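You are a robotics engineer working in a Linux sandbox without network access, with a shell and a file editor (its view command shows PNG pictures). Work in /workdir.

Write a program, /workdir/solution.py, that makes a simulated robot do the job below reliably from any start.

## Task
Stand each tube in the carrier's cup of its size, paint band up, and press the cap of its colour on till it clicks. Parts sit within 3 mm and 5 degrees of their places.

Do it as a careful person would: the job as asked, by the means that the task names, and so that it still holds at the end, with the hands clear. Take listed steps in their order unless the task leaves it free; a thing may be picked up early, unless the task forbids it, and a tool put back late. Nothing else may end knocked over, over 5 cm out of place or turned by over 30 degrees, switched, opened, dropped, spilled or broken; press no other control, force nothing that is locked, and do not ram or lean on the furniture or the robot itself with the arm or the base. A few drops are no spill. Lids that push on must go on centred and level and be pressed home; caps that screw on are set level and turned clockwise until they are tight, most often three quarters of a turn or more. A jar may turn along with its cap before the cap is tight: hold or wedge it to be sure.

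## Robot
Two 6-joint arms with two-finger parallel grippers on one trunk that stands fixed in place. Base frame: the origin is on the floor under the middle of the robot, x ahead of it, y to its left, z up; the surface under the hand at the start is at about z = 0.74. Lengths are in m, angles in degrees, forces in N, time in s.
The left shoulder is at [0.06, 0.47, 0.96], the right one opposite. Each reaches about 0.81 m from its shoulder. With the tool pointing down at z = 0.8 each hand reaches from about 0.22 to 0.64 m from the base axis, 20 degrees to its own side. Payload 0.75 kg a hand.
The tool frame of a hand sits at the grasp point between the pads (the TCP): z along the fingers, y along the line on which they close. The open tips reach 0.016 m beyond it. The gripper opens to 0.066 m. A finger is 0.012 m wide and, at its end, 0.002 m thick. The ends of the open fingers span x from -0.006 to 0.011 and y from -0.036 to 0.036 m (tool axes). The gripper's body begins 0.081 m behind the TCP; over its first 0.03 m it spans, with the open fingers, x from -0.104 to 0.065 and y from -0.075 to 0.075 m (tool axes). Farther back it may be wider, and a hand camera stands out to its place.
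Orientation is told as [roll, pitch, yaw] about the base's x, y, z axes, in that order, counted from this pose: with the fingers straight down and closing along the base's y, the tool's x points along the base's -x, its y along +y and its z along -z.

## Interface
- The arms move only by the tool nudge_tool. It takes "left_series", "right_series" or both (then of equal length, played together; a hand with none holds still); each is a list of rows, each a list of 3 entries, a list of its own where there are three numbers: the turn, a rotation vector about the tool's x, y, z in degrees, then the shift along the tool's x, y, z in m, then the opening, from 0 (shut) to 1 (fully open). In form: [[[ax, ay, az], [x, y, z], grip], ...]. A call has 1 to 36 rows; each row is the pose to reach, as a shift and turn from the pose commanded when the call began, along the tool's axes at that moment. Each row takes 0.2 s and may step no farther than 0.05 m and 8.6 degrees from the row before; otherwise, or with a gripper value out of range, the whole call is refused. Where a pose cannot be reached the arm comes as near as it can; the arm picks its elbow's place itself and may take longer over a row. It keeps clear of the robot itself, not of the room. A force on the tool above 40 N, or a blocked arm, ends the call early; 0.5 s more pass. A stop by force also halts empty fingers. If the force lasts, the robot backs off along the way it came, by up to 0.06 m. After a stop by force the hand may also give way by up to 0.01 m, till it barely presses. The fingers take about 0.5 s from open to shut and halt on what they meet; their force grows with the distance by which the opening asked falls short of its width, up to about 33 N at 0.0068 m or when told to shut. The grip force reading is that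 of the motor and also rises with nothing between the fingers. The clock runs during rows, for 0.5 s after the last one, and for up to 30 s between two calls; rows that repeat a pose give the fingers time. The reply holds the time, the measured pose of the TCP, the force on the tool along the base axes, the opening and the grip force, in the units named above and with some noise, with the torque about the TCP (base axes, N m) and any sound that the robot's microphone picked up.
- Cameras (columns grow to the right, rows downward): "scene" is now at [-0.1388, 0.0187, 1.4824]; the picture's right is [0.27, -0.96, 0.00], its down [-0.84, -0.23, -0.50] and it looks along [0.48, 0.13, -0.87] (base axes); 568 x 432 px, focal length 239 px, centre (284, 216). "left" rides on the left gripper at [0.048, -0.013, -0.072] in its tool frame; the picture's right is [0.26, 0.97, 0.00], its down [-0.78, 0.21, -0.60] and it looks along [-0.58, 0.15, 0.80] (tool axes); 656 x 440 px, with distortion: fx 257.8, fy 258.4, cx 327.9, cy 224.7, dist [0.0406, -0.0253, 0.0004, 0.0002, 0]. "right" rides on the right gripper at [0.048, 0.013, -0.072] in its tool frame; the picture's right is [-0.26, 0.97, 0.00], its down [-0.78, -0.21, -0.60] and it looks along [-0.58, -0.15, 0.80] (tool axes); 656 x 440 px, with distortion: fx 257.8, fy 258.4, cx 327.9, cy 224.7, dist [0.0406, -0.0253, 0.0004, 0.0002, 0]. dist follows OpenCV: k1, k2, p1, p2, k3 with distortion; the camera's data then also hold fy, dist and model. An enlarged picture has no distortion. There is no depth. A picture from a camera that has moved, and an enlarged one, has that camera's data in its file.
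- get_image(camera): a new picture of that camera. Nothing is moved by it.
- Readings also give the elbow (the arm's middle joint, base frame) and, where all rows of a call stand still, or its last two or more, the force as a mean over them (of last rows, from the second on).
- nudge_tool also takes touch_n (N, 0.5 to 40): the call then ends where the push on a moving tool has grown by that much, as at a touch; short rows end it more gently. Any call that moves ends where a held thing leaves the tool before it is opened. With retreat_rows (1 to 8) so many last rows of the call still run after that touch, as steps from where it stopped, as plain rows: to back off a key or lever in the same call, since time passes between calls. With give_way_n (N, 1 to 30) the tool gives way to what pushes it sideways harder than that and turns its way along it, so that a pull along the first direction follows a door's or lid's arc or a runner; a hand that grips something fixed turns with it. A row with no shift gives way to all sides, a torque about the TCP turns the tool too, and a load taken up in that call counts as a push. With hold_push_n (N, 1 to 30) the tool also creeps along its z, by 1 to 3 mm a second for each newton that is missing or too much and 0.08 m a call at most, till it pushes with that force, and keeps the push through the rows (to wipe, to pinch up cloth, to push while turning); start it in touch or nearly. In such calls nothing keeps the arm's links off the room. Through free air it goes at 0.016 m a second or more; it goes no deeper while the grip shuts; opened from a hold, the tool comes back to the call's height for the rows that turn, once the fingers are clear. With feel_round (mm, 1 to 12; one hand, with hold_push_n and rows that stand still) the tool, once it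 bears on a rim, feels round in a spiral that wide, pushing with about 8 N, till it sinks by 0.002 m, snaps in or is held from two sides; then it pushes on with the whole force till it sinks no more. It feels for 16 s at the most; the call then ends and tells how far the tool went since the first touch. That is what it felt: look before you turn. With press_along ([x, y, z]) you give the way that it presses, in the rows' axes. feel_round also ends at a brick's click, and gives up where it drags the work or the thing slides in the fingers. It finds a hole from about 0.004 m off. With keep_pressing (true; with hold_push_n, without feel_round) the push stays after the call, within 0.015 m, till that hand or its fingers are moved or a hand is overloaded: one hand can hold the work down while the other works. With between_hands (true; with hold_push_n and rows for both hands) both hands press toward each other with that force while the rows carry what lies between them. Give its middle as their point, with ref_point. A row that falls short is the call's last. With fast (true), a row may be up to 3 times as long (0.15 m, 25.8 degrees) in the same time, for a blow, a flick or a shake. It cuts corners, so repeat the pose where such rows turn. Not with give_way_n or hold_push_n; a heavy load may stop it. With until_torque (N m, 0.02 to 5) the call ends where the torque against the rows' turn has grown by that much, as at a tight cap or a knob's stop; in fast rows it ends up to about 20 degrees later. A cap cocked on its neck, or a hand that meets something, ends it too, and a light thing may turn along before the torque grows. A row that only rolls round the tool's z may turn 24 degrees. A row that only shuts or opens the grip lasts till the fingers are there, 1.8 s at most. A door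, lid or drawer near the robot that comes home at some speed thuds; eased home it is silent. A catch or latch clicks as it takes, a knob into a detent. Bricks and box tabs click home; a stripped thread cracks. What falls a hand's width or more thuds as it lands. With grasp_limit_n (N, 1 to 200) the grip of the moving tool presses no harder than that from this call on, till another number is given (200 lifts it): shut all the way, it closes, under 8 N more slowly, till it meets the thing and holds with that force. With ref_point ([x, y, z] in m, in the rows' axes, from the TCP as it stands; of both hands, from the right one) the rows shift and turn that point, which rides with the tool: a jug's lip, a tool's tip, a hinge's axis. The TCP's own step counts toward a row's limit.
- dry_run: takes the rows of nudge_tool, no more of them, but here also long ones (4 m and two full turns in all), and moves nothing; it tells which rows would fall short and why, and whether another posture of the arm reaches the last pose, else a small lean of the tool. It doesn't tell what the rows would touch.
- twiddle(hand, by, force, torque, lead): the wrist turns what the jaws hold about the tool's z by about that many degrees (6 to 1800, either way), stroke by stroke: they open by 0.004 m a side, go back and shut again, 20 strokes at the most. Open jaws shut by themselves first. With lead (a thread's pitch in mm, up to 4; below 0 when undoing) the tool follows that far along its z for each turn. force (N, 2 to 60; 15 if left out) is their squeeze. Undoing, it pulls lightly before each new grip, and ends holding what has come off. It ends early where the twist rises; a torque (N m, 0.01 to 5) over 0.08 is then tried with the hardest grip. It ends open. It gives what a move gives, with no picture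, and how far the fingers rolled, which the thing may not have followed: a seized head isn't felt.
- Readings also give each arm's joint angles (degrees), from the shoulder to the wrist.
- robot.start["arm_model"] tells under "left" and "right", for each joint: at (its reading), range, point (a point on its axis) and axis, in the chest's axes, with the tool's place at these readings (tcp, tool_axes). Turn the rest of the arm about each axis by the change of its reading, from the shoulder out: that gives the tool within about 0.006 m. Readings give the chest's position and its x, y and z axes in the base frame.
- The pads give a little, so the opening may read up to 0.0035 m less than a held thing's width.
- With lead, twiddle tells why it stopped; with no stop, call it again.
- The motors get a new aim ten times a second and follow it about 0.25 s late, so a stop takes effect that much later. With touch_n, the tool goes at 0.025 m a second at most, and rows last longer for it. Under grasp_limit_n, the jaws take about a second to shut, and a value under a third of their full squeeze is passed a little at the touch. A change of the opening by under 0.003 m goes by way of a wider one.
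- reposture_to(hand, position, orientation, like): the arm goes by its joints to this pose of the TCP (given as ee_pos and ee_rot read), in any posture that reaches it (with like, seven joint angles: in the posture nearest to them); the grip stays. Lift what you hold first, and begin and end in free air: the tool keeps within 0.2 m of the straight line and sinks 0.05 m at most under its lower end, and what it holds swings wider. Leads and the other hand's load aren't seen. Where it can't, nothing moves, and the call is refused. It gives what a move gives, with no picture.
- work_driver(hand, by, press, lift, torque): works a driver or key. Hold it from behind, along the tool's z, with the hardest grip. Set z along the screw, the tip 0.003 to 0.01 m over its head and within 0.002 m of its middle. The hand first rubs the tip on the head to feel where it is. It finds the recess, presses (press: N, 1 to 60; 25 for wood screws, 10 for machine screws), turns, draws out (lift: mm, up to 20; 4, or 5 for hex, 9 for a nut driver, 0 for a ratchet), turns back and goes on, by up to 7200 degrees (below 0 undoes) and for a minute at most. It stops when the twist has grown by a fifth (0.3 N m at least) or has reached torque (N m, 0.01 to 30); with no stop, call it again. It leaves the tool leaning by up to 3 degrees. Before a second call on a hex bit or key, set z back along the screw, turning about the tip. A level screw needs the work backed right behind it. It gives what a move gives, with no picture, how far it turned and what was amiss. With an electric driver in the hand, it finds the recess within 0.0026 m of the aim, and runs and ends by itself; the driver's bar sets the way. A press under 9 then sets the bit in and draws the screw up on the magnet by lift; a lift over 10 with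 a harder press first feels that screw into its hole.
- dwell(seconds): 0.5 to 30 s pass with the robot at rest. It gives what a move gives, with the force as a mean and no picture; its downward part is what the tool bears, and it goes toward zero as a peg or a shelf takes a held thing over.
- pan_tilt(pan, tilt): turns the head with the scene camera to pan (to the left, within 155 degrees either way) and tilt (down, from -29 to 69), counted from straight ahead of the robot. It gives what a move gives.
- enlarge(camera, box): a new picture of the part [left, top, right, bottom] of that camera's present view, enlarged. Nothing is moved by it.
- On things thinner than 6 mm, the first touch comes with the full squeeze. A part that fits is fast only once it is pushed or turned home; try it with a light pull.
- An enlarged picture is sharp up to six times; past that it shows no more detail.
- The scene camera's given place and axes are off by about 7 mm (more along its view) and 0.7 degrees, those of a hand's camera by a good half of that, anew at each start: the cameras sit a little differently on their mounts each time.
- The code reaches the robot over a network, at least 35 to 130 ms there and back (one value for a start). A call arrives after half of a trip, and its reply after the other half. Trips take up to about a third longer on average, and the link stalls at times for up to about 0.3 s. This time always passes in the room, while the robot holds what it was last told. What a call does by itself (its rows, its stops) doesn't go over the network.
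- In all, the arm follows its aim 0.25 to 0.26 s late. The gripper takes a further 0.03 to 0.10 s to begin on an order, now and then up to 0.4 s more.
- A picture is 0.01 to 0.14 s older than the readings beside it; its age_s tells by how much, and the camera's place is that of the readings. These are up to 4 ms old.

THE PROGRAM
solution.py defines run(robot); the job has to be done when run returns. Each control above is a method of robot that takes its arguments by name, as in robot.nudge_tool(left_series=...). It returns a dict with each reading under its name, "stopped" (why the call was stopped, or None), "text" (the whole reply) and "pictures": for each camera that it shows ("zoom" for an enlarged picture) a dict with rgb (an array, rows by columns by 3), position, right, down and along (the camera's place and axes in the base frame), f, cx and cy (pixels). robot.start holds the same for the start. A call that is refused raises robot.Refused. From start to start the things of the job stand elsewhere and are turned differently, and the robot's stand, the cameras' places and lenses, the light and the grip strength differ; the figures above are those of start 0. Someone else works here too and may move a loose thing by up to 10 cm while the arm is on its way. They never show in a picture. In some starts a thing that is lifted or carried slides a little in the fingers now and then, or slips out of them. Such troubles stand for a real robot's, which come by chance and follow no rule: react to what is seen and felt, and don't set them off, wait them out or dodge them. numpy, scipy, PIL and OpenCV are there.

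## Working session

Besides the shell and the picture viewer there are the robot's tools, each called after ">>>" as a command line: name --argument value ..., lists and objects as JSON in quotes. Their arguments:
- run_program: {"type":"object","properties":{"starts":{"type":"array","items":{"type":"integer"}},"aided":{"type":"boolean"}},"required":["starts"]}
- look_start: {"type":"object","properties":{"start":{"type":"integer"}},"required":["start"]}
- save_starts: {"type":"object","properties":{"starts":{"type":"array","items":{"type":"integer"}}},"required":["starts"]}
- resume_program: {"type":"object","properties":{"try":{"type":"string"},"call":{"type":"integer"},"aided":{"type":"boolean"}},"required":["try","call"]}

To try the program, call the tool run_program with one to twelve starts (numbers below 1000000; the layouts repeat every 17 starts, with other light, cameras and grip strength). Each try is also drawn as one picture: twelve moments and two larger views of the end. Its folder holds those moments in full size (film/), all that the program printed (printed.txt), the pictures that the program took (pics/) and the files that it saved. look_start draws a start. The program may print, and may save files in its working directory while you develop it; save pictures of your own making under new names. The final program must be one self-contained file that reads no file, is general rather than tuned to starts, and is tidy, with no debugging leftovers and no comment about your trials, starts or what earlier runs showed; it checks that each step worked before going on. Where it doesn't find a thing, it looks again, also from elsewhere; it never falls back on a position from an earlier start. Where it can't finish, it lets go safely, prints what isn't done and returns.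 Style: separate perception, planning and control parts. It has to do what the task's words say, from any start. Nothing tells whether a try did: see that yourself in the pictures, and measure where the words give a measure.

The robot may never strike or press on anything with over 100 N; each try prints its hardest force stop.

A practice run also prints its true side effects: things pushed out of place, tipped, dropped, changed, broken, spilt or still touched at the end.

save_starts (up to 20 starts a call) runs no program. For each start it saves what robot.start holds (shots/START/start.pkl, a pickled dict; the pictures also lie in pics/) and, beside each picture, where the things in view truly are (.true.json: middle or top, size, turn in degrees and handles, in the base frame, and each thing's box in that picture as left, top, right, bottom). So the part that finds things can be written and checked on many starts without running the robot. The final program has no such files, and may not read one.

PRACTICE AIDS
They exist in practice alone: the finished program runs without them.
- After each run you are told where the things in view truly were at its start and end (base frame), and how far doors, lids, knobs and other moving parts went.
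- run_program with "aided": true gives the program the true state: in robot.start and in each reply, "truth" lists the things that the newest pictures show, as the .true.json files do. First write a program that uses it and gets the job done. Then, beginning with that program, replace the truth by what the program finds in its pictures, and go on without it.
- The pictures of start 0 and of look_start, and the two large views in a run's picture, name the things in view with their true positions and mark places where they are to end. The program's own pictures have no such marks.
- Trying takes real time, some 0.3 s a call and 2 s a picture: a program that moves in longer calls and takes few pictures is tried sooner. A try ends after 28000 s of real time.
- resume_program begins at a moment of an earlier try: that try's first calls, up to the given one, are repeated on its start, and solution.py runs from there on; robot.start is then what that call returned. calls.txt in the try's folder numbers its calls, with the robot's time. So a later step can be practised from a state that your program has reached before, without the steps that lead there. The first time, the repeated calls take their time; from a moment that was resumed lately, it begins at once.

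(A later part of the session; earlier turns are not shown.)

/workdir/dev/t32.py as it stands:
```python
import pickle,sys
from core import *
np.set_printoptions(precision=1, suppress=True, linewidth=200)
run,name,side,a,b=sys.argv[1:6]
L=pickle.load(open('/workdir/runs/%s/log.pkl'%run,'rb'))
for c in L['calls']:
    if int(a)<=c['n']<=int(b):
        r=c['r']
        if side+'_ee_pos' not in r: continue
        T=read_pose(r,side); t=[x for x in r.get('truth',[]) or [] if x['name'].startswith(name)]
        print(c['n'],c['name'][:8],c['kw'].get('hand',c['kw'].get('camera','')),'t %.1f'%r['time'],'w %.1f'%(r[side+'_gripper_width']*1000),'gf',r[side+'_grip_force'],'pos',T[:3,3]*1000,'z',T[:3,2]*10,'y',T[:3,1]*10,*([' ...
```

```bash
cd /workdir; for r in 029_start63 029_start65 029_start66 029_start72 028_start56; do echo "=== $r"; grep -n -B9 -A1 "\] note " runs/$r/out.txt | cut -c1-190; done
```

```text
=== 029_start63
143-180 [259s cpu 31] grasp red cap  
144-     188 right red cap found n 66 share 0.89 sur 2.2 innov [0.03 3.   0.9 ] err [-4.08 -6.55  0.21] tilt 0/0.0
145-      step 189 miss [ 0.96 -0.01  0.79] turn [ 0.13 -0.44 -0.16] F [0.4, 0.3, 1.4]
146-     191 right red cap found n 66 share 0.83 sur 0.7 innov [-0.19  0.28 -0.05] err [-4.14 -6.52  0.21] tilt 0/0.0
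147-      step 192 miss [-1.23 -0.3   0.05] turn [-0.1   0.26 -0.11] F [-1.9, 0.1, 1.2]
148-     194 right red cap found n 66 share 0.94 sur 1.0 innov [-0.15  0.14  0.31] err [-4.08 -6.37  0.22] tilt 0/0.0
149-      step 195 miss [-1.73 -0.65 -0.49] turn [-0.18  0.22 -0.15] F [-2.8, -1.4, 2.2]
150-      poor 200 right red cap seen 0.77 share 0.65 surprise 2.6
151-     200 right red cap missing WIDE n 51 share 0.65 sur 1.2 innov [ 0.08 -1.51  1.05] err [-3.56 -4.74 -0.95] tilt 1/0.1
152:200 [279s cpu 32] note red cap the red cap isn't seen where it was
153-200 [279s cpu 32] take_stock
--
271-341 [470s cpu 47] grasp blue cap  
272-     356 right blue cap found n 70 share 0.86 sur 1.8 innov [ 0.1   3.23 -0.03] err [-3.17 -5.52  0.14] tilt 0/0.0
273-   ## MOVED 357 blue cap [0.275, -0.197, 0.75] -> [0.327, -0.211, 0.751] 74.0 0
274-      step 357 miss [ 0.38 -0.4  -0.1 ] turn [-0.38  0.03 -0.05] F [0.4, -0.7, 1.2]
275-   ## MOVED 358 blue cap [0.327, -0.211, 0.751] -> [0.361, -0.221, 0.75] 75.0 0
276-      poor 359 right blue cap seen 1.00 share 0.00 surprise 0.0
277-      poor 359 right blue cap seen 1.00 share 0.00 surprise 0.0
278-     359 right blue cap missing WIDE n 73 share 0.00 sur 0.0 innov [0. 0. 0.] err [-89.17  18.48   0.14] tilt 0/0.0
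279-   search blue cap False  
280:360 [488s cpu 47] note blue cap the blue cap isn't seen where it was
281-360 [488s cpu 47] take_stock
=== 029_start65
368-     464 left blue tube found n 191 share 0.95 sur 1.6 innov [-1.41  0.92 -1.43] err [ 2.16  2.56 -2.14] tilt 90/89.5
369-      step 465 miss [ 0.45 -0.45  1.58] turn [-0.1  -0.09 -0.09] F [1.6, -1.0, 1.6]
370-     467 left blue tube found n 182 share 0.92 sur 1.4 innov [-0.27 -0.03 -0.82] err [ 2.12  2.53 -2.19] tilt 90/89.5
371-      step 468 miss [ 0.39 -0.35 -0.35] turn [ 0.02 -0.19  0.13] F [1.0, 0.2, 2.2]
372-     470 left blue tube found n 171 share 0.84 sur 0.8 innov [-0.1  -0.13 -0.16] err [ 2.13  2.46 -2.21] tilt 90/89.5
373-      step 471 miss [0.24 0.27 0.63] turn [ 0.08 -0.13 -0.19] F [0.7, -0.8, 0.7]
374-      poor 476 left blue tube seen 0.57 share 0.26 surprise 1.9
375-      poor 476 left blue tube seen 0.63 share 0.24 surprise 2.8
376-     476 left blue tube missing WIDE n 133 share 0.24 sur 2.8 innov [ -1.64  -0.04 -22.83] err [14.34  3.16 19.58] tilt 44/89.8
377:476 [623s cpu 41] note blue tube the blue tube isn't seen where it was
378-476 [623s cpu 41] take_stock
=== 029_start66
139-169 [237s cpu 27] advance yellow cap
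140-169 [237s cpu 27] fetch yellow cap
141-169 [242s cpu 31] pick yellow cap 
142-175 [248s cpu 31] grasp yellow cap  
143-   ## MOVED 179 yellow cap [0.57, -0.153, 0.75] -> [0.477, -0.147, 0.75] -159.0 0
144-      poor 180 right yellow cap seen 1.00 share 0.00 surprise 0.0
145-      poor 180 right yellow cap seen 1.00 share 0.00 surprise 0.0
146-     180 right yellow cap missing WIDE n 58 share 0.00 sur 0.0 innov [0. 0. 0.] err [ 95.65 -10.98   0.3 ] tilt 0/0.0
147-   search yellow cap False  
148:181 [255s cpu 31] note yellow cap the yellow cap isn't seen where it was
149-181 [255s cpu 31] take_stock
=== 029_start72
469-632 [864s cpu 45] advance yellow tube
470-632 [864s cpu 45] fetch yellow tube
471-632 [864s cpu 45] pick yellow tube 
472-635 [867s cpu 45] grasp yellow tube  
473-      poor 642 left yellow tube seen 1.00 share 0.21 surprise 1.2
474-      poor 642 left yellow tube seen 1.00 share 0.71 surprise 3.2
475-     642 left yellow tube missing WIDE n 188 share 0.71 sur 3.2 innov [-14.94  -5.51   5.78] err [ 10.41   3.7  -13.64] tilt 90/90.9
476-   search yellow tube True [439.36 291.54 764.73] err [-0.64 -0.46 -1.27] tilt 90/90.3
477-     643 left yellow tube found n 184 share 0.81 sur 0.1 innov [-0.02  0.02  0.01] err [-0.66 -0.45 -1.26] tilt 90/90.3
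478:643 [876s cpu 46] note yellow tube the yellow tube isn't seen where it was
479-643 [876s cpu 46] take_stock
=== 028_start56
499-620 [774s cpu 39] fetch yellow cap
500-620 [774s cpu 39] pick yellow cap 
501-628 [782s cpu 39] grasp yellow cap  
502-   ## MOVED 634 yellow cap [0.453, -0.182, 0.75] -> [0.467, -0.154, 0.75] -70.0 0
503-   ## MOVED 635 yellow cap [0.467, -0.154, 0.75] -> [0.477, -0.132, 0.75] -70.0 0
504-      poor 639 right yellow cap seen 0.76 share 0.00 surprise 0.0
505-      poor 639 right yellow cap seen 0.76 share 0.00 surprise 0.0
506-     639 right yellow cap missing WIDE n 44 share 0.00 sur 0.0 innov [0. 0. 0.] err [-22.95 -53.06   0.12] tilt 0/0.2
507-   search yellow cap False  
508:640 [794s cpu 40] note yellow cap the yellow cap isn't seen where it was
509-640 [794s cpu 40] take_stock
```

```bash
cd /workdir; sed -n '377,430p' runs/029_start65/out.txt | cut -c1-190; cd dev; python3 t32.py 029_start65 "blue banded" left 470 500 | cut -c1-200; grep -n "yellow tube" ../runs/029_start72/out.txt | head -30 | cut -c1-170
```

```text
476 [623s cpu 41] note blue tube the blue tube isn't seen where it was
476 [623s cpu 41] take_stock
476 [623s cpu 41] back_off left
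479 [630s cpu 43] back_off right
479 [630s cpu 43] survey
     485 scene carrier found n 474 share 0.90 sur 0.7 innov [-1.02  0.27  1.37] err [4.46 1.39 0.16] tilt 0/0.2
     486 scene yellow tube found n 94 share 0.91 sur 1.0 innov [ 0.43 -0.24 -1.09] err [4.46 1.75 0.44] tilt 0/0.3
     486 scene red tube found n 100 share 0.90 sur 0.6 innov [ 0.05 -0.06 -0.39] err [ 4.43  1.64 -0.17] tilt 0/0.2
     487 scene green tube found n 284 share 0.87 sur 1.8 innov [0.27 0.52 0.08] err [ 2.72  1.73 -1.77] tilt 90/89.7
     486 scene yellow cap found n 58 share 0.97 sur 0.2 innov [-0.04 -0.01 -0.01] err [ 4.64  1.81 -0.01] tilt 0/0.0
     486 scene red cap found n 65 share 0.94 sur 0.4 innov [ 0.03  0.04 -0.18] err [ 4.25  1.85 -0.43] tilt 0/0.2
     488 scene blue cap found n 73 share 0.96 sur 2.4 innov [-0.03  0.38 -0.76] err [5.94 0.32 0.44] tilt 0/0.1
     488 scene green cap found n 81 share 1.00 sur 0.4 innov [ 0.02 -0.01  0.06] err [6.3  0.44 0.52] tilt 0/0.1
488 [647s cpu 46] advance blue tube
488 [647s cpu 46] deliver left blue tube
488 [647s cpu 46] stand blue tube 
488 [647s cpu 46] mate blue tube 
488 [647s cpu 46] take_places blue tube 
     499 left carrier found n 35 share 0.94 sur 0.8 innov [2.26 1.61 0.2 ] err [4.42 1.33 0.22] tilt 0/0.2
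     499 left blue tube found n 175 share 0.87 sur 1.0 innov [0.15 0.33 0.02] err [4.   2.93 0.42] tilt 1/0.5
     500 right carrier found n 305 share 0.91 sur 1.5 innov [1.36 0.77 3.24] err [4.38 1.32 0.22] tilt 0/0.2
     500 right blue tube found n 17 share 0.88 sur 0.8 innov [-0.02  0.12 -0.84] err [ 4.    2.97 -0.32] tilt 1/0.5
     501 scene carrier found n 466 share 0.87 sur 2.3 innov [-0.22 -0.08  0.4 ] err [4.36 1.27 0.24] tilt 0/0.2
     501 scene blue tube found n 96 share 0.95 sur 0.9 innov [-0.58 -0.43  0.01] err [ 3.64  1.54 -0.27] tilt 1/0.6
   => offset [-7.01 -4.92 56.54] sd [0.35 0.45 0.43] lean 0.6 local [17.5   0.1  28.24] slant 26.1 F [0.5, -1.1, -1.5] w 29.4
501 [668s cpu 46] hover left blue tube 
      runup 504 miss [-1.67 -0.65 -5.84] dq [ 0.01  0.24  3.35  0.05 -3.59 -0.11] q [51.26 53.65 39.71  1.63 60.44 -3.93]
     505 left carrier found n 60 share 0.97 sur 1.0 innov [-0.75 -0.51  0.15] err [4.33 1.29 0.23] tilt 0/0.2
     505 left blue tube found n 172 share 0.92 sur 1.2 innov [ 0.01 -0.13 -0.48] err [ 4.27  2.12 -0.17] tilt 1/0.5
     506 right carrier found n 287 share 0.91 sur 0.9 innov [ 0.31  0.1  -0.3 ] err [4.31 1.29 0.23] tilt 0/0.2
     506 right blue tube found n 78 share 1.00 sur 0.6 innov [-0.18  0.15  0.4 ] err [4.09 2.26 0.21] tilt 1/0.4
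     507 scene carrier found n 447 share 0.87 sur 1.8 innov [-0.34 -0.02  0.47] err [4.29 1.28 0.24] tilt 0/0.2
     507 scene blue tube found n 90 share 0.98 sur 0.4 innov [-0.02  0.03 -0.07] err [4.08 2.28 0.17] tilt 1/0.4
   => offset [-1.54  0.42  3.99] sd [0.2  0.27 0.29] lean 0.4 local [17.66  0.1  28.52] slant 26.2 F [1.6, -2.1, -1.7] w 29.4
      runup 510 miss [0.28 0.69 0.07] dq [ 0.01  0.4   3.05  0.05 -3.45 -0.11] q [51.24 53.64 40.84  1.75 59.2  -4.27]
     511 left carrier found n 54 share 0.98 sur 0.4 innov [-0.16 -0.15  0.13] err [4.29 1.28 0.24] tilt 0/0.2
     511 left blue tube found n 173 share 0.93 sur 1.5 innov [ 0.12 -0.33 -0.47] err [ 3.81  1.78 -1.11] tilt 0/0.4
     512 right carrier found n 287 share 0.92 sur 0.8 innov [ 0.26  0.04 -0.18] err [4.28 1.28 0.24] tilt 0/0.2
     512 right blue tube found n 76 share 1.00 sur 0.8 innov [-0.05  0.05  0.45] err [ 4.77  1.83 -0.73] tilt 0/0.4
     513 scene carrier found n 447 share 0.88 sur 1.7 innov [-0.36 -0.01  0.48] err [4.28 1.27 0.25] tilt 0/0.2
     513 scene blue tube found n 90 share 0.97 sur 0.2 innov [-0.02 -0.02 -0.02] err [4.75 1.82 0.25] tilt 0/0.4
   => offset [0.61 0.45 4.06] sd [0.18 0.24 0.26] lean 0.4 local [17.63  0.07 28.81] slant 26.2 F [1.2, -2.0, -0.8] w 29.4
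513 [685s cpu 47] enter left blue tube 
      sunk 514 blue tube to -6.0 [ 0.37 -0.34 -3.77] F [1.3, -1.3, 1.0]
     516 left carrier found n 66 share 0.95 sur 0.7 innov [-0.09 -0.14  0.22] err [4.27 1.27 0.25] tilt 0/0.2
     516 left blue tube found n 159 share 0.91 sur 0.9 innov [-0.09 -0.12 -0.24] err [ 4.56  1.25 -0.59] tilt 0/0.3
     517 right carrier found n 288 share 0.91 sur 1.8 innov [ 0.19  0.28 -0.13] err [4.26 1.27 0.24] tilt 0/0.2
     517 right blue tube found n 58 share 0.98 sur 0.6 innov [-0.18  0.16  0.2 ] err [ 4.44  1.37 -0.45] tilt 0/0.3
     518 scene carrier found n 442 share 0.88 sur 1.6 innov [-0.37  0.01  0.49] err [4.25 1.26 0.25] tilt 0/0.2
     518 scene blue tube found n 61 share 0.93 sur 0.2 innov [-0.   -0.02 -0.01] err [ 4.44  1.36 -0.45] tilt 0/0.3
   => offset [ 0.05  0.15 -4.64] sd [0.17 0.22 0.44] lean 0.3 local [17.78 -0.04 28.84] slant 26.6 F [0.8, -1.2, -0.4] w 29.4
      sunk 521 blue tube to -35.0 [ -0.25  -0.44 -34.6 ] F [0.7, -1.8, -0.2]
     523 left carrier found n 89 share 0.97 sur 0.7 innov [-0.36  0.07  0.05] err [4.24 1.25 0.25] tilt 0/0.2
     523 left blue tube found n 128 share 0.92 sur 0.6 innov [-0.12  0.29 -0.06] err [ 4.05  2.31 -0.72] tilt 0/0.6
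471 repostur left t 431.2 w 50.2 gf 0.0 pos [403.8 303.6 772.6] z [-3.   0.  -9.5] y [ 0.2 10.  -0. ] loc [13.3  2.2  3.8] tilt 90
472 nudge_to  t 432.6 w 27.4 gf 29.3 pos [403.1 303.3 771.4] z [-3.1 -0.1 -9.5] y [ 0.1 10.  -0.1] loc [13.   2.5  2.5] tilt 90
473 repostur left t 433.5 w 27.4 gf 29.3 pos [401.6 304.3 800.1] z [-3.1 -0.  -9.5] y [ 0.2 10.  -0.1] loc [13.6  2.4  2.5] tilt 90
474 repostur left t 435.0 w 29.4 gf 29.3 pos [402.6 303.9 831.4] z [-3.1 -0.  -9.5] y [ 0.2 10.  -0.1] loc [18.9  1.8 27.7] tilt 44
475 dwell  t 436.4 w 29.4 gf 29.5 pos [402.9 303.9 831.7] z [-3.1 -0.  -9.5] y [ 0.2 10.  -0.1] loc [18.2  1.8 27.8] tilt 44
477 nudge_to  t 437.9 w 29.4 gf 28.9 pos [403.  303.8 832. ] z [-3.1 -0.  -9.5] y [ 0.2 10.  -0.1] loc [18.5  1.9 27.1] tilt 44
478 dwell  t 439.3 w 29.4 gf 29.0 pos [403.2 303.7 832.3] z [-3.1 -0.  -9.5] y [ 0.2 10.  -0.1] loc [18.6  2.  27.4] tilt 44
480 repostur left t 442.7 w 29.4 gf 28.5 pos [436.8 444.2 944.4] z [  0.7  -0.6 -10. ] y [-1.4  9.9 -0.7] loc [18.9  0.1 27.4] tilt 23
481 repostur left t 443.9 w 29.4 gf 28.9 pos [ 385.9  573.8 1041.5] z [ 4.2  1.3 -9. ] y [-3.   9.5  0. ] loc [18.  -0.8 29.6] tilt 1
482 pan_tilt  t 445.0 w 29.4 gf 29.1 pos [ 385.7  573.7 1041.3] z [ 4.2  1.3 -9. ] y [-3.   9.5  0. ] loc [18.6 -0.5 29.1] tilt 1
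483 dwell  t 446.4 w 29.4 gf 28.9 pos [ 385.5  573.8 1041.1] z [ 4.1  1.3 -9. ] y [-3.   9.5 -0. ] loc [18.7 -0.7 29.9] tilt 1
489 repostur left t 451.0 w 29.4 gf 29.0 pos [ 501.6  469.7 1056.6] z [ 4.2 -0.1 -9.1] y [ 0.1 10.   0. ] loc [18.4 -0.8 28.5] tilt 1
490 repostur left t 452.3 w 29.4 gf 29.3 pos [ 570.4  306.1 1044.8] z [ 4.1 -1.4 -9. ] y [ 3.2  9.5 -0. ] loc [18.6 -0.5 28.6] tilt 1
491 repostur left t 453.5 w 29.4 gf 29.3 pos [ 557.4  112.6 1005.5] z [ 3.4 -2.6 -9. ] y [6.1 7.9 0. ] loc [19.2  0.6 29.1] tilt 1
492 repostur left t 454.7 w 29.4 gf 29.2 pos [455.6 -64.2 943.6] z [ 2.4 -3.6 -9. ] y [8.3 5.6 0. ] loc [20.5  1.6 30.8] tilt 1
493 repostur right t 456.1 w 29.4 gf 29.1 pos [461.  -61.9 943.8] z [ 2.5 -3.6 -9. ] y [8.2 5.7 0. ] loc [19.8  1.9 30.2] tilt 1
494 repostur right t 457.3 w 29.4 gf 29.0 pos [461.  -61.8 943.5] z [ 2.5 -3.6 -9. ] y [8.2 5.7 0. ] loc [20.   1.8 30.9] tilt 1
495 repostur right t 458.5 w 29.4 gf 29.1 pos [461.1 -61.7 943.3] z [ 2.5 -3.6 -9. ] y [8.2 5.7 0. ] loc [19.9  1.7 30.7] tilt 1
496 repostur right t 459.7 w 29.4 gf 29.1 pos [461.  -61.6 943.3] z [ 2.5 -3.6 -9. ] y [8.2 5.7 0. ] loc [19.8  1.7 30.8] tilt 1
497 repostur right t 461.0 w 29.4 gf 29.4 pos [461.1 -61.5 943.1] z [ 2.5 -3.6 -9. ] y [8.2 5.7 0. ] loc [19.6  1.6 30.6] tilt 1
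498 dwell  t 462.3 w 29.4 gf 29.0 pos [461.2 -61.4 942.9] z [ 2.5 -3.6 -9. ] y [8.2 5.7 0. ] loc [19.5  1.5 30.4] tilt 1
8:   search yellow tube True [457.38 278.08 763.9 ] err [ 17.38 -13.92  -2.1 ] tilt 90/90.2
9:     16 scene yellow tube found n 212 share 0.74 sur 0.3 innov [ 1.46  0.76 -1.8 ] err [ 17.53 -13.69  -2.48] tilt 90/90.2
36:     38 left yellow tube found n 74 share 0.89 sur 2.5 innov [11.49 -9.56 -2.43] err [ 19.81 -13.1   -4.25] tilt 90/90.4
71:     95 right yellow tube found n 22 share 0.86 sur 0.9 innov [-1.63 -0.39  1.71] err [ 16.76  -6.31 -11.24] tilt 90/90.7
469:632 [864s cpu 45] advance yellow tube
470:632 [864s cpu 45] fetch yellow tube
471:632 [864s cpu 45] pick yellow tube 
472:635 [867s cpu 45] grasp yellow tube  
473:      poor 642 left yellow tube seen 1.00 share 0.21 surprise 1.2
474:      poor 642 left yellow tube seen 1.00 share 0.71 surprise 3.2
475:     642 left yellow tube missing WIDE n 188 share 0.71 sur 3.2 innov [-14.94  -5.51   5.78] err [ 10.41   3.7  -13.64] tilt 90/90.9
476:   search yellow tube True [439.36 291.54 764.73] err [-0.64 -0.46 -1.27] tilt 90/90.3
477:     643 left yellow tube found n 184 share 0.81 sur 0.1 innov [-0.02  0.02  0.01] err [-0.66 -0.45 -1.26] tilt 90/90.3
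478:643 [876s cpu 46] note yellow tube the yellow tube isn't seen where it was
484:     655 scene yellow tube found n 212 share 0.81 sur 1.8 innov [ 0.98 -0.36 -2.64] err [-1.34 -0.46 -1.85] tilt 90/90.0
492:657 [891s cpu 47] advance yellow tube
493:657 [891s cpu 47] fetch yellow tube
494:657 [891s cpu 48] pick yellow tube 
495:657 [891s cpu 48] grasp yellow tube  
496:     666 left yellow tube found n 188 share 0.79 sur 0.5 innov [0.31 0.44 0.1 ] err [-0.61 -0.92 -1.51] tilt 90/90.1
498:     669 left yellow tube found n 184 share 0.85 sur 1.0 innov [0.02 0.17 0.3 ] err [-0.62 -0.88 -1.5 ] tilt 90/90.1
500:     672 left yellow tube found n 184 share 0.82 sur 0.6 innov [ 0.07 -0.21  0.11] err [-0.65 -0.9  -1.5 ] tilt 90/90.1
502:     678 left yellow tube found n 95 share 0.96 sur 0.6 innov [-0.03  0.04  1.1 ] err [-0.24 -1.45 -0.52] tilt 91/90.5
503:678 [916s cpu 48] advance yellow tube
504:678 [916s cpu 48] deliver left yellow tube
505:678 [916s cpu 49] hand_over left yellow tube 
506:     688 left yellow tube found n 95 share 0.88 sur 1.2 innov [ 0.31 -0.09  0.05] err [ 0.65 -4.2   0.82] tilt 1/0.4
507:688 [936s cpu 49] grasp yellow tube  
508:     696 right yellow tube found n 122 share 0.89 sur 1.1 innov [ 0.67 -0.45  0.96] err [ 1.13 -3.97  1.25] tilt 1/0.3
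510:     699 right yellow tube found n 117 share 0.91 sur 0.7 innov [ 0.01 -0.13 -0.2 ] err [ 0.98 -4.39  1.04] tilt 1/0.4
```

```bash
cd /workdir; sed -n '1,45p' runs/029_start72/out.txt | cut -c1-170; ls runs/029_start72/ov | head -20; python3 -c "
import cv2
im=cv2.imread('runs/029_start72/ov/016_scene.jpg'); cv2.imwrite('v/a.png',cv2.resize(im,None,fx=2,fy=2,interpolation=cv2.INTER_CUBIC))"
```

```text
0 [0s cpu 1] work
0 [0s cpu 1] take_stock
0 [0s cpu 1] back_off left
0 [0s cpu 1] back_off right
0 [0s cpu 1] survey
   search carrier True [ 639.67 -187.43  740.01] err [  8.67 -20.63   0.01] tilt 0/0.0
     12 scene carrier found n 498 share 0.92 sur 0.3 innov [-1.14  0.27  1.09] err [  8.7  -20.59   0.01] tilt 0/0.0
   search yellow tube True [457.38 278.08 763.9 ] err [ 17.38 -13.92  -2.1 ] tilt 90/90.2
     16 scene yellow tube found n 212 share 0.74 sur 0.3 innov [ 1.46  0.76 -1.8 ] err [ 17.53 -13.69  -2.48] tilt 90/90.2
   search red tube True [456.38 149.13 767.87] err [ 16.38 -14.87  -2.13] tilt 90/90.3
     19 scene red tube found n 236 share 0.90 sur 0.3 innov [ 0.25  0.07 -0.34] err [ 16.48 -14.83  -2.27] tilt 90/90.3
   search blue tube True [462.07 342.93 770.19] err [ 22.07 -13.07  -2.81] tilt 90/89.9
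     16 scene blue tube found n 260 share 0.88 sur 1.2 innov [ 1.45  0.95 -1.88] err [ 22.39 -12.62  -3.56] tilt 90/89.6
   search green tube True [459.67 213.13 775.31] err [ 19.67 -14.87  -1.69] tilt 90/90.3
     16 scene green tube found n 284 share 0.91 sur 0.1 innov [-0.15 -0.04  0.16] err [ 19.61 -14.89  -1.62] tilt 90/90.3
   search yellow cap True [ 693.37 -412.37  750.3 ] err [  7.37 -25.37   0.3 ] tilt 0/0.0
     14 scene yellow cap found n 58 share 0.91 sur 0.1 innov [-0.12  0.08  0.1 ] err [  7.29 -25.31   0.31] tilt 0/0.0
   search red cap True [ 313.4  -222.48  750.3 ] err [  8.4  -15.48   0.3 ] tilt 0/0.0
     17 scene red cap found n 65 share 0.94 sur 0.1 innov [-0.09  0.03  0.14] err [  8.4  -15.45   0.3 ] tilt 0/0.0
   search blue cap True [ 508.21 -467.45  750.3 ] err [  5.21 -21.45   0.3 ] tilt 0/0.0
     21 scene blue cap found n 73 share 0.96 sur 0.1 innov [-0.07  0.06  0.09] err [  5.21 -21.43   0.3 ] tilt 0/0.0
   search green cap True [377.74 -76.5  750.31] err [ 11.74 -15.5    0.31] tilt 0/0.0
     23 scene green cap found n 82 share 0.94 sur 0.1 innov [-0.15  0.04  0.23] err [ 11.75 -15.51   0.31] tilt 0/0.0
25 [44s cpu 14] calibrate left
     30 left carrier found n 304 share 0.98 sur 3.8 innov [-10.68   8.31   5.47] err [  9.62 -20.45   0.06] tilt 0/0.0
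     30 left yellow cap found n 58 share 0.98 sur 0.8 innov [0.11 0.11 1.23] err [  5.98 -22.48   0.32] tilt 0/0.0
      poor 30 left red cap seen 1.00 share 0.00 surprise 0.0
      poor 30 left red cap seen 1.00 share 0.03 surprise 3.4
     30 left red cap missing WIDE n 66 share 0.03 sur 3.4 innov [ 31.48 -14.96  -0.52] err [  6.32 -14.44   0.3 ] tilt 0/0.0
     30 left blue cap found n 73 share 1.00 sur 0.9 innov [ 0.49 -0.48 -0.84] err [  3.92 -19.43   0.21] tilt 0/0.0
      poor 30 left green cap seen 0.44 share 0.00 surprise 0.0
      poor 30 left green cap seen 0.44 share 0.00 surprise 0.0
     30 left green cap missing WIDE n 36 share 0.00 sur 0.0 innov [0. 0. 0.] err [  8.62 -14.25   0.31] tilt 0/0.0
      poor 38 left carrier seen 0.30 share 0.44 surprise 2.4
     38 left carrier hidden n 153 share 0.44 sur 2.4 innov [15.01 14.98  2.4 ] err [  9.29 -20.12   0.05] tilt 0/0.0
     38 left yellow tube found n 74 share 0.89 sur 2.5 innov [11.49 -9.56 -2.43] err [ 19.81 -13.1   -4.25] tilt 90/90.4
      poor 38 left red tube seen 0.69 share 0.44 surprise 3.6
     38 left red tube found WIDE n 164 share 0.91 sur 3.6 innov [-0.98 34.78  4.96] err [13.36 16.25  1.53] tilt 90/90.7
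      poor 38 left blue tube seen 0.19 share 0.49 surprise 6.0
     38 left blue tube hidden n 41 share 0.49 sur 6.0 innov [  9.69  -9.4  -17.56] err [ 21.28 -11.77  -4.72] tilt 90/89.6
      poor 38 left green tube seen 0.38 share 0.34 surprise 3.7
     38 left green tube found WIDE n 150 share 0.90 sur 3.1 innov [-2.77 31.34  4.24] err [13.38 12.26 -0.11] tilt 90/90.5
     47 left carrier found n 422 share 0.96 sur 3.2 innov [19.84 10.09 11.65] err [  8.57 -19.35   0.18] tilt 0/0.0
     47 left yellow cap found n 50 share 0.88 sur 0.7 innov [-0.3  -0.47 -0.97] err [  5.97 -21.24   0.29] tilt 0/0.0
      poor 47 left blue cap seen 0.84 share 0.49 surprise 0.1
012_scene.jpg
014_scene.jpg
016_scene.jpg
017_scene.jpg
019_scene.jpg
021_scene.jpg
023_scene.jpg
030_left.jpg
038_left.jpg
047_left.jpg
055_left.jpg
063_right.jpg
067_right.jpg
075_right.jpg
086_right.jpg
095_right.jpg
104_left.jpg
107_left.jpg
110_left.jpg
116_left.jpg
```

View /workdir/v/a.png

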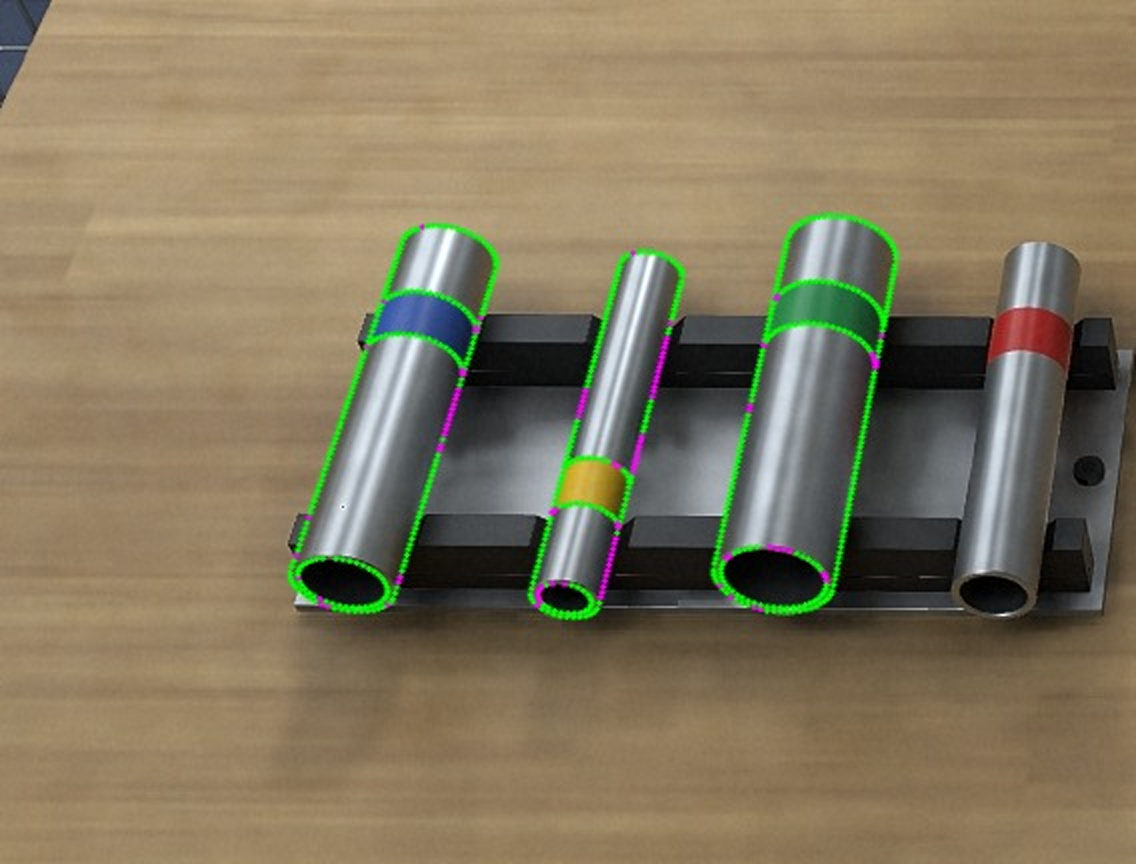

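```bash
cd /workdir; sed -n '45,100p' runs/029_start72/out.txt | cut -c1-170; tail -5 runs/029_start72/out.txt; tail -5 runs/028_start55/out.txt; sed -n '24,60p' runs/028_start55/out.txt | cut -c1-170; python3 -c "
import cv2,numpy as np
a=[cv2.imread('runs/029_start72/ov/%s_left.jpg'%n) for n in ('030','038','047','055')]; cv2.imwrite('v/a.png',np.vstack([np.hstack(a[:2]),np.hstack(a[2:])]))"
```

```text
      poor 47 left blue cap seen 0.84 share 0.49 surprise 0.1
      poor 47 left blue cap seen 0.84 share 0.49 surprise 0.1
     47 left blue cap missing WIDE n 61 share 0.49 sur 0.1 innov [ 0.05 -1.16 -0.29] err [  4.39 -18.71   0.21] tilt 0/0.0
     47 left green cap found n 57 share 1.00 sur 0.4 innov [ 0.15 -0.03 -0.42] err [  7.98 -14.51   0.27] tilt 0/0.1
      poor 55 left carrier seen 0.37 share 0.97 surprise 8.2
     55 left carrier found WIDE n 211 share 0.98 sur 3.9 innov [-14.85  24.19 -12.29] err [-3.31  0.3   0.21] tilt 0/0.0
      poor 55 left red tube seen 0.95 share 0.91 surprise 4.6
     55 left red tube found WIDE n 190 share 0.93 sur 2.2 innov [-8.   -8.82 -7.93] err [-1.31  3.93 -4.92] tilt 90/89.5
     55 left green tube found n 72 share 0.87 sur 2.3 innov [-7.51 -6.1  -4.39] err [ 2.27  6.69 -1.8 ] tilt 90/90.4
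   left off [-0.24  0.15 -0.41  1.54  1.41 -0.14] sd [0.38 0.55 0.54 0.54 0.43 0.81] flex [ 0.   -0.03 -0.16  0.38 -0.14  0.  ]
      mount [7.69 1.6  4.07 0.17 0.31 0.16] sd [1.87 2.18 3.1  0.25 0.32 0.37]
   right off [0. 0. 0. 0. 0. 0.] sd [0.88 0.66 0.66 2.52 1.75 2.85] flex [0. 0. 0. 0. 0. 0.]
      mount [0. 0. 0. 0. 0. 0.] sd [3.83 3.83 8.76 0.44 0.44 0.44]
55 [77s cpu 17] calibrate right
     63 right carrier found n 445 share 0.98 sur 3.4 innov [-2.2  -2.76  4.34] err [1.85 0.54 0.2 ] tilt 0/0.0
      poor 63 right yellow cap seen 1.00 share 0.86 surprise 5.9
     63 right yellow cap found WIDE n 58 share 0.88 sur 1.9 innov [-3.76 18.33 -2.78] err [ 3.26 -4.51 -1.08] tilt 0/0.1
     67 right carrier found n 405 share 0.99 sur 1.5 innov [ 1.07 -4.27 -0.38] err [ 3.32 -0.55  0.2 ] tilt 0/0.0
     67 right yellow cap found n 58 share 0.95 sur 0.4 innov [-1.09  0.45 -0.47] err [ 4.67 -1.27 -1.73] tilt 0/0.1
     75 right carrier found n 351 share 0.92 sur 0.7 innov [ 0.34 -2.   -0.83] err [ 3.7  -0.54  0.19] tilt 0/0.0
     75 right yellow cap found n 58 share 0.95 sur 0.6 innov [-1.12  0.44  0.62] err [ 4.34 -0.49 -1.16] tilt 0/0.4
     75 right green cap found n 82 share 1.00 sur 3.7 innov [-1.91  7.56  2.68] err [  5.53 -11.54   0.44] tilt 0/0.0
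     86 right carrier found n 246 share 0.90 sur 1.6 innov [ 1.54  0.2  -0.81] err [ 4.93 -4.61  0.15] tilt 0/0.1
     86 right yellow cap found n 58 share 1.00 sur 0.7 innov [ 0.62  0.08 -0.81] err [ 6.34 -4.15  0.43] tilt 0/0.5
     86 right blue cap found n 74 share 1.00 sur 3.7 innov [ 4.75  5.62 -1.28] err [  6.34 -12.57   0.18] tilt 0/0.0
     95 right carrier found n 369 share 0.97 sur 1.5 innov [0.51 1.95 1.06] err [ 5.74 -9.26  0.28] tilt 0/0.1
     95 right yellow tube found n 22 share 0.86 sur 0.9 innov [-1.63 -0.39  1.71] err [ 16.76  -6.31 -11.24] tilt 90/90.7
     95 right red tube found n 204 share 0.82 sur 3.5 innov [ 4.52 -5.61  1.22] err [ 5.94 -1.51 -2.86] tilt 90/89.2
     95 right blue tube found n 22 share 0.86 sur 4.0 innov [-7.5  -2.54  9.51] err [  7.42 -10.23   0.71] tilt 90/89.9
     95 right green tube found n 176 share 0.80 sur 1.9 innov [ 0.9  -1.14  1.13] err [ 6.51 -1.8  -2.3 ] tilt 90/89.9
   left off [-0.24  0.5  -0.79  1.54  1.18 -0.14] sd [0.32 0.56 0.53 0.7  0.54 0.86] flex [ 0.    0.03 -0.27 -0.13 -0.27  0.  ]
      mount [1.97 0.39 1.15 0.21 0.13 0.13] sd [1.66 2.12 3.24 0.25 0.32 0.38]
   right off [ 0.94 -0.26  0.09 -4.7  -1.62 -3.07] sd [0.18 0.42 0.39 0.15 0.15 0.49] flex [ 0.    0.03  0.05 -0.02 -0.08  0.  ]
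      mount [ 0.57 -2.81  3.01  0.14 -0.08 -0.15] sd [0.74 0.6  0.89 0.1  0.28 0.36]
95 [117s cpu 19] note_rack
95 [126s cpu 22] advance green tube
95 [126s cpu 22] fetch green tube
95 [127s cpu 23] pick green tube 
98 [131s cpu 23] grasp green tube  
     104 left green tube found n 228 share 0.90 sur 0.9 innov [ 1.16  0.42 -1.21] err [ 6.49 -1.71 -2.32] tilt 90/89.8
      step 105 miss [ 0.12 -0.09  0.88] turn [-0.18 -0.13  0.06] F [0.0, 0.0, 1.3]
     107 left green tube found n 224 share 0.91 sur 0.8 innov [-0.39 -0.03 -0.07] err [ 6.37 -1.72 -2.29] tilt 90/89.8
      step 108 miss [0.7  0.74 0.38] turn [0.1  0.03 0.06] F [0.0, 0.8, 1.7]
     110 left green tube found n 205 share 0.85 sur 0.5 innov [ 0.1   0.1  -0.28] err [ 6.28 -1.63 -2.3 ] tilt 90/89.8
      step 111 miss [0.4  0.5  0.43] turn [0.14 0.12 0.11] F [-0.2, 0.1, 2.0]
     116 left green tube found n 132 share 0.91 sur 3.5 innov [-1.06  4.53  0.97] err [ 7.73 -3.46 -1.65] tilt 91/91.5
116 [151s cpu 23] advance green tube
116 [151s cpu 23] deliver left green tube
116 [151s cpu 23] hand_over left green tube 
     123 left green tube found n 131 share 0.87 sur 1.0 innov [ 0.27 -0.09 -0.24] err [ 2.78 -8.3  10.44] tilt 1/0.6
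123 [164s cpu 23] grasp green tube  
     132 right green tube found n 146 share 0.76 sur 3.3 innov [ 5.61  0.87 -9.56] err [ 6.75 -4.57  3.51] tilt 1/1.0
      step 133 miss [-1.15 -0.47 -1.37] turn [-0.27  0.26 -0.03] F [-2.4, -2.2, 0.5]
     135 right green tube found n 147 share 0.86 sur 1.4 innov [-0.44 -0.75 -0.32] err [ 6.31 -4.96  3.6 ] tilt 1/1.0
      step 136 miss [-0.36 -0.52 -0.4 ] turn [-0.15 -0.06 -0.09] F [-1.9, -3.5, 1.0]
     138 right green tube found n 144 share 0.87 sur 1.1 innov [ 0.06 -0.48 -0.42] err [ 6.16 -5.03  3.87] tilt 1/0.9
end 842 calls 1131 s
   left off [-0.76  0.19 -0.47  1.65  1.46 -0.07] sd [0.07 0.27 0.3  0.21 0.2  0.36] flex [ 0.    0.01 -0.05 -0.28 -0.37  0.  ]
      mount [-1.11 -5.32 -1.97  0.06  0.24 -0.26] sd [0.42 0.65 0.59 0.1  0.18 0.23]
   right off [ 1.62 -0.34  0.6  -4.65 -1.6  -2.65] sd [0.07 0.16 0.19 0.14 0.17 0.29] flex [ 0.    0.03 -0.11 -0.04  0.13  0.  ]
      mount [ 0.44 -3.53  3.84  0.17  0.24 -0.17] sd [0.3  0.48 0.56 0.11 0.16 0.18]
end 808 calls 1058 s
   left off [-0.87 -0.01 -0.01  1.62  1.42 -0.  ] sd [0.04 0.2  0.24 0.09 0.09 0.27] flex [ 0.    0.03 -0.15 -0.13 -0.45  0.  ]
      mount [-0.88 -0.6  -1.79 -0.16  0.13  0.08] sd [0.28 0.27 0.34 0.06 0.16 0.21]
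   right off [ 1.85 -0.34  0.5  -4.67 -1.48 -2.12] sd [0.05 0.13 0.15 0.07 0.07 0.21] flex [ 0.    0.04 -0.14  0.19  0.05  0.  ]
      mount [-2.31 -2.09  1.74 -0.1   0.   -0.3 ] sd [0.19 0.27 0.27 0.07 0.14 0.16]
29 [29s cpu 9] calibrate left
     34 left carrier found n 327 share 0.99 sur 1.6 innov [ 2.72 -6.02  3.4 ] err [-1.14 -2.09  0.03] tilt 0/0.1
     34 left yellow cap found n 58 share 1.00 sur 0.8 innov [ 0.53 -0.25 -1.4 ] err [-1.69 -4.65  0.26] tilt 0/0.0
     34 left red cap found n 36 share 1.00 sur 0.3 innov [ 0.21 -0.11 -0.44] err [-3.12 -1.38  0.28] tilt 0/0.0
     34 left blue cap found n 73 share 1.00 sur 0.8 innov [ 0.38 -0.26 -0.54] err [-3.52 -3.86  0.18] tilt 0/0.0
     42 left carrier found n 139 share 0.95 sur 0.8 innov [-5.69 -2.55 -1.49] err [-1.15 -2.6   0.09] tilt 0/0.0
     42 left yellow tube found n 67 share 0.69 sur 0.6 innov [ 1.48  0.99 -0.1 ] err [ 2.74  1.9  -2.38] tilt 90/90.1
     42 left red tube found n 163 share 0.93 sur 0.9 innov [-1.    0.12  1.45] err [ 0.95  0.56 -1.33] tilt 90/90.3
     42 left blue tube found n 27 share 0.93 sur 1.1 innov [-1.92 -0.87  2.19] err [ 3.13  2.83 -2.14] tilt 90/89.4
     42 left green tube found n 174 share 0.80 sur 0.6 innov [ 0.03 -0.02  0.12] err [ 1.76  1.27 -1.97] tilt 90/89.9
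     52 left carrier found n 475 share 0.99 sur 1.5 innov [ 1.51 -0.49  3.06] err [-1.96 -1.64  0.13] tilt 0/0.0
     52 left red tube found n 27 share 1.00 sur 1.6 innov [-2.06 -1.4   0.98] err [-2.1  -0.16 -0.77] tilt 90/90.3
     52 left yellow cap found n 50 share 0.96 sur 0.2 innov [-0.09 -0.02  0.07] err [-0.9  -4.04  0.34] tilt 0/0.0
     52 left blue cap found n 27 share 0.89 sur 0.1 innov [-0.06  0.03 -0.09] err [-2.46 -4.42  0.17] tilt 0/0.0
     52 left green cap found n 73 share 1.00 sur 0.9 innov [ 0.24  0.03 -0.61] err [-3.83 -1.54  0.22] tilt 0/0.1
     60 left carrier found n 204 share 0.98 sur 1.5 innov [1.06 0.36 2.52] err [-2.01 -1.57  0.17] tilt 0/0.0
     60 left yellow tube found n 28 share 0.89 sur 2.5 innov [-3.02 -0.79  1.17] err [-1.88  1.3  -1.98] tilt 90/90.0
     60 left red tube found n 183 share 0.92 sur 2.4 innov [ 0.89  0.35 -1.47] err [-2.64 -0.14 -0.57] tilt 90/90.2
     60 left green tube found n 95 share 0.85 sur 1.2 innov [ 0.39  0.16 -0.48] err [-3.02  0.4  -0.47] tilt 90/89.8
   left off [-0.69  0.08 -0.23  1.74  1.27 -0.3 ] sd [0.17 0.43 0.39 0.15 0.16 0.43] flex [ 0.    0.02 -0.04  0.05 -0.06  0.  ]
      mount [-0.81  0.67 -3.6  -0.18  0.1   0.12] sd [0.58 0.67 0.76 0.1  0.26 0.32]
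   right off [0. 0. 0. 0. 0. 0.] sd [0.8 0.6 0.6 2.3 1.6 2.6] flex [0. 0. 0. 0. 0. 0.]
      mount [0. 0. 0. 0. 0. 0.] sd [3.5 3.5 8.  0.4 0.4 0.4]
60 [54s cpu 10] calibrate right
     68 right carrier found n 450 share 0.96 sur 3.5 innov [-6.16  3.47 -0.1 ] err [-0.69 -1.34  0.18] tilt 0/0.0
     68 right yellow cap found n 58 share 0.93 sur 1.8 innov [ 1.14  0.89 -2.53] err [ 0.57 -3.29  0.34] tilt 0/0.0
     72 right carrier found n 352 share 0.95 sur 1.8 innov [4.68 0.84 3.8 ] err [ 0.31 -0.53  0.17] tilt 0/0.1
     72 right yellow cap found n 58 share 0.91 sur 0.7 innov [ 0.58  0.35 -0.41] err [ 2.12 -2.38  0.35] tilt 0/0.0
     80 right carrier found n 354 share 0.81 sur 1.2 innov [-3.46 -1.13 -3.35] err [ 0.52 -0.21  0.17] tilt 0/0.1
     80 right yellow cap found n 58 share 0.91 sur 0.9 innov [-0.14  0.17 -0.77] err [ 2.58 -1.85  0.34] tilt 0/0.0
     80 right green cap found n 82 share 1.00 sur 1.1 innov [ 0.55  0.75 -0.58] err [-1.74 -1.11  0.2 ] tilt 0/0.0
     91 right carrier found n 259 share 0.79 sur 0.9 innov [-0.44  1.92  1.14] err [ 0.14 -0.11  0.23] tilt 0/0.0
     91 right yellow cap found n 58 share 0.97 sur 1.2 innov [ 0.71  0.11 -1.06] err [ 2.73 -1.88  0.27] tilt 0/0.1
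     91 right blue cap found n 74 share 1.00 sur 0.4 innov [-0.03  0.01 -0.18] err [ 1.56 -3.4   0.11] tilt 0/0.0
     100 right carrier found n 342 share 0.95 sur 1.5 innov [-0.44 -0.17  1.36] err [0.79 0.13 0.24] tilt 0/0.1
     100 right yellow tube found n 31 share 0.97 sur 0.1 innov [0.05 0.05 0.21] err [-1.52  2.02 -1.33] tilt 90/89.9
     100 right red tube found n 204 share 0.86 sur 3.7 innov [-1.15 -0.46  1.76] err [-1.47  1.   -0.08] tilt 90/90.2
```

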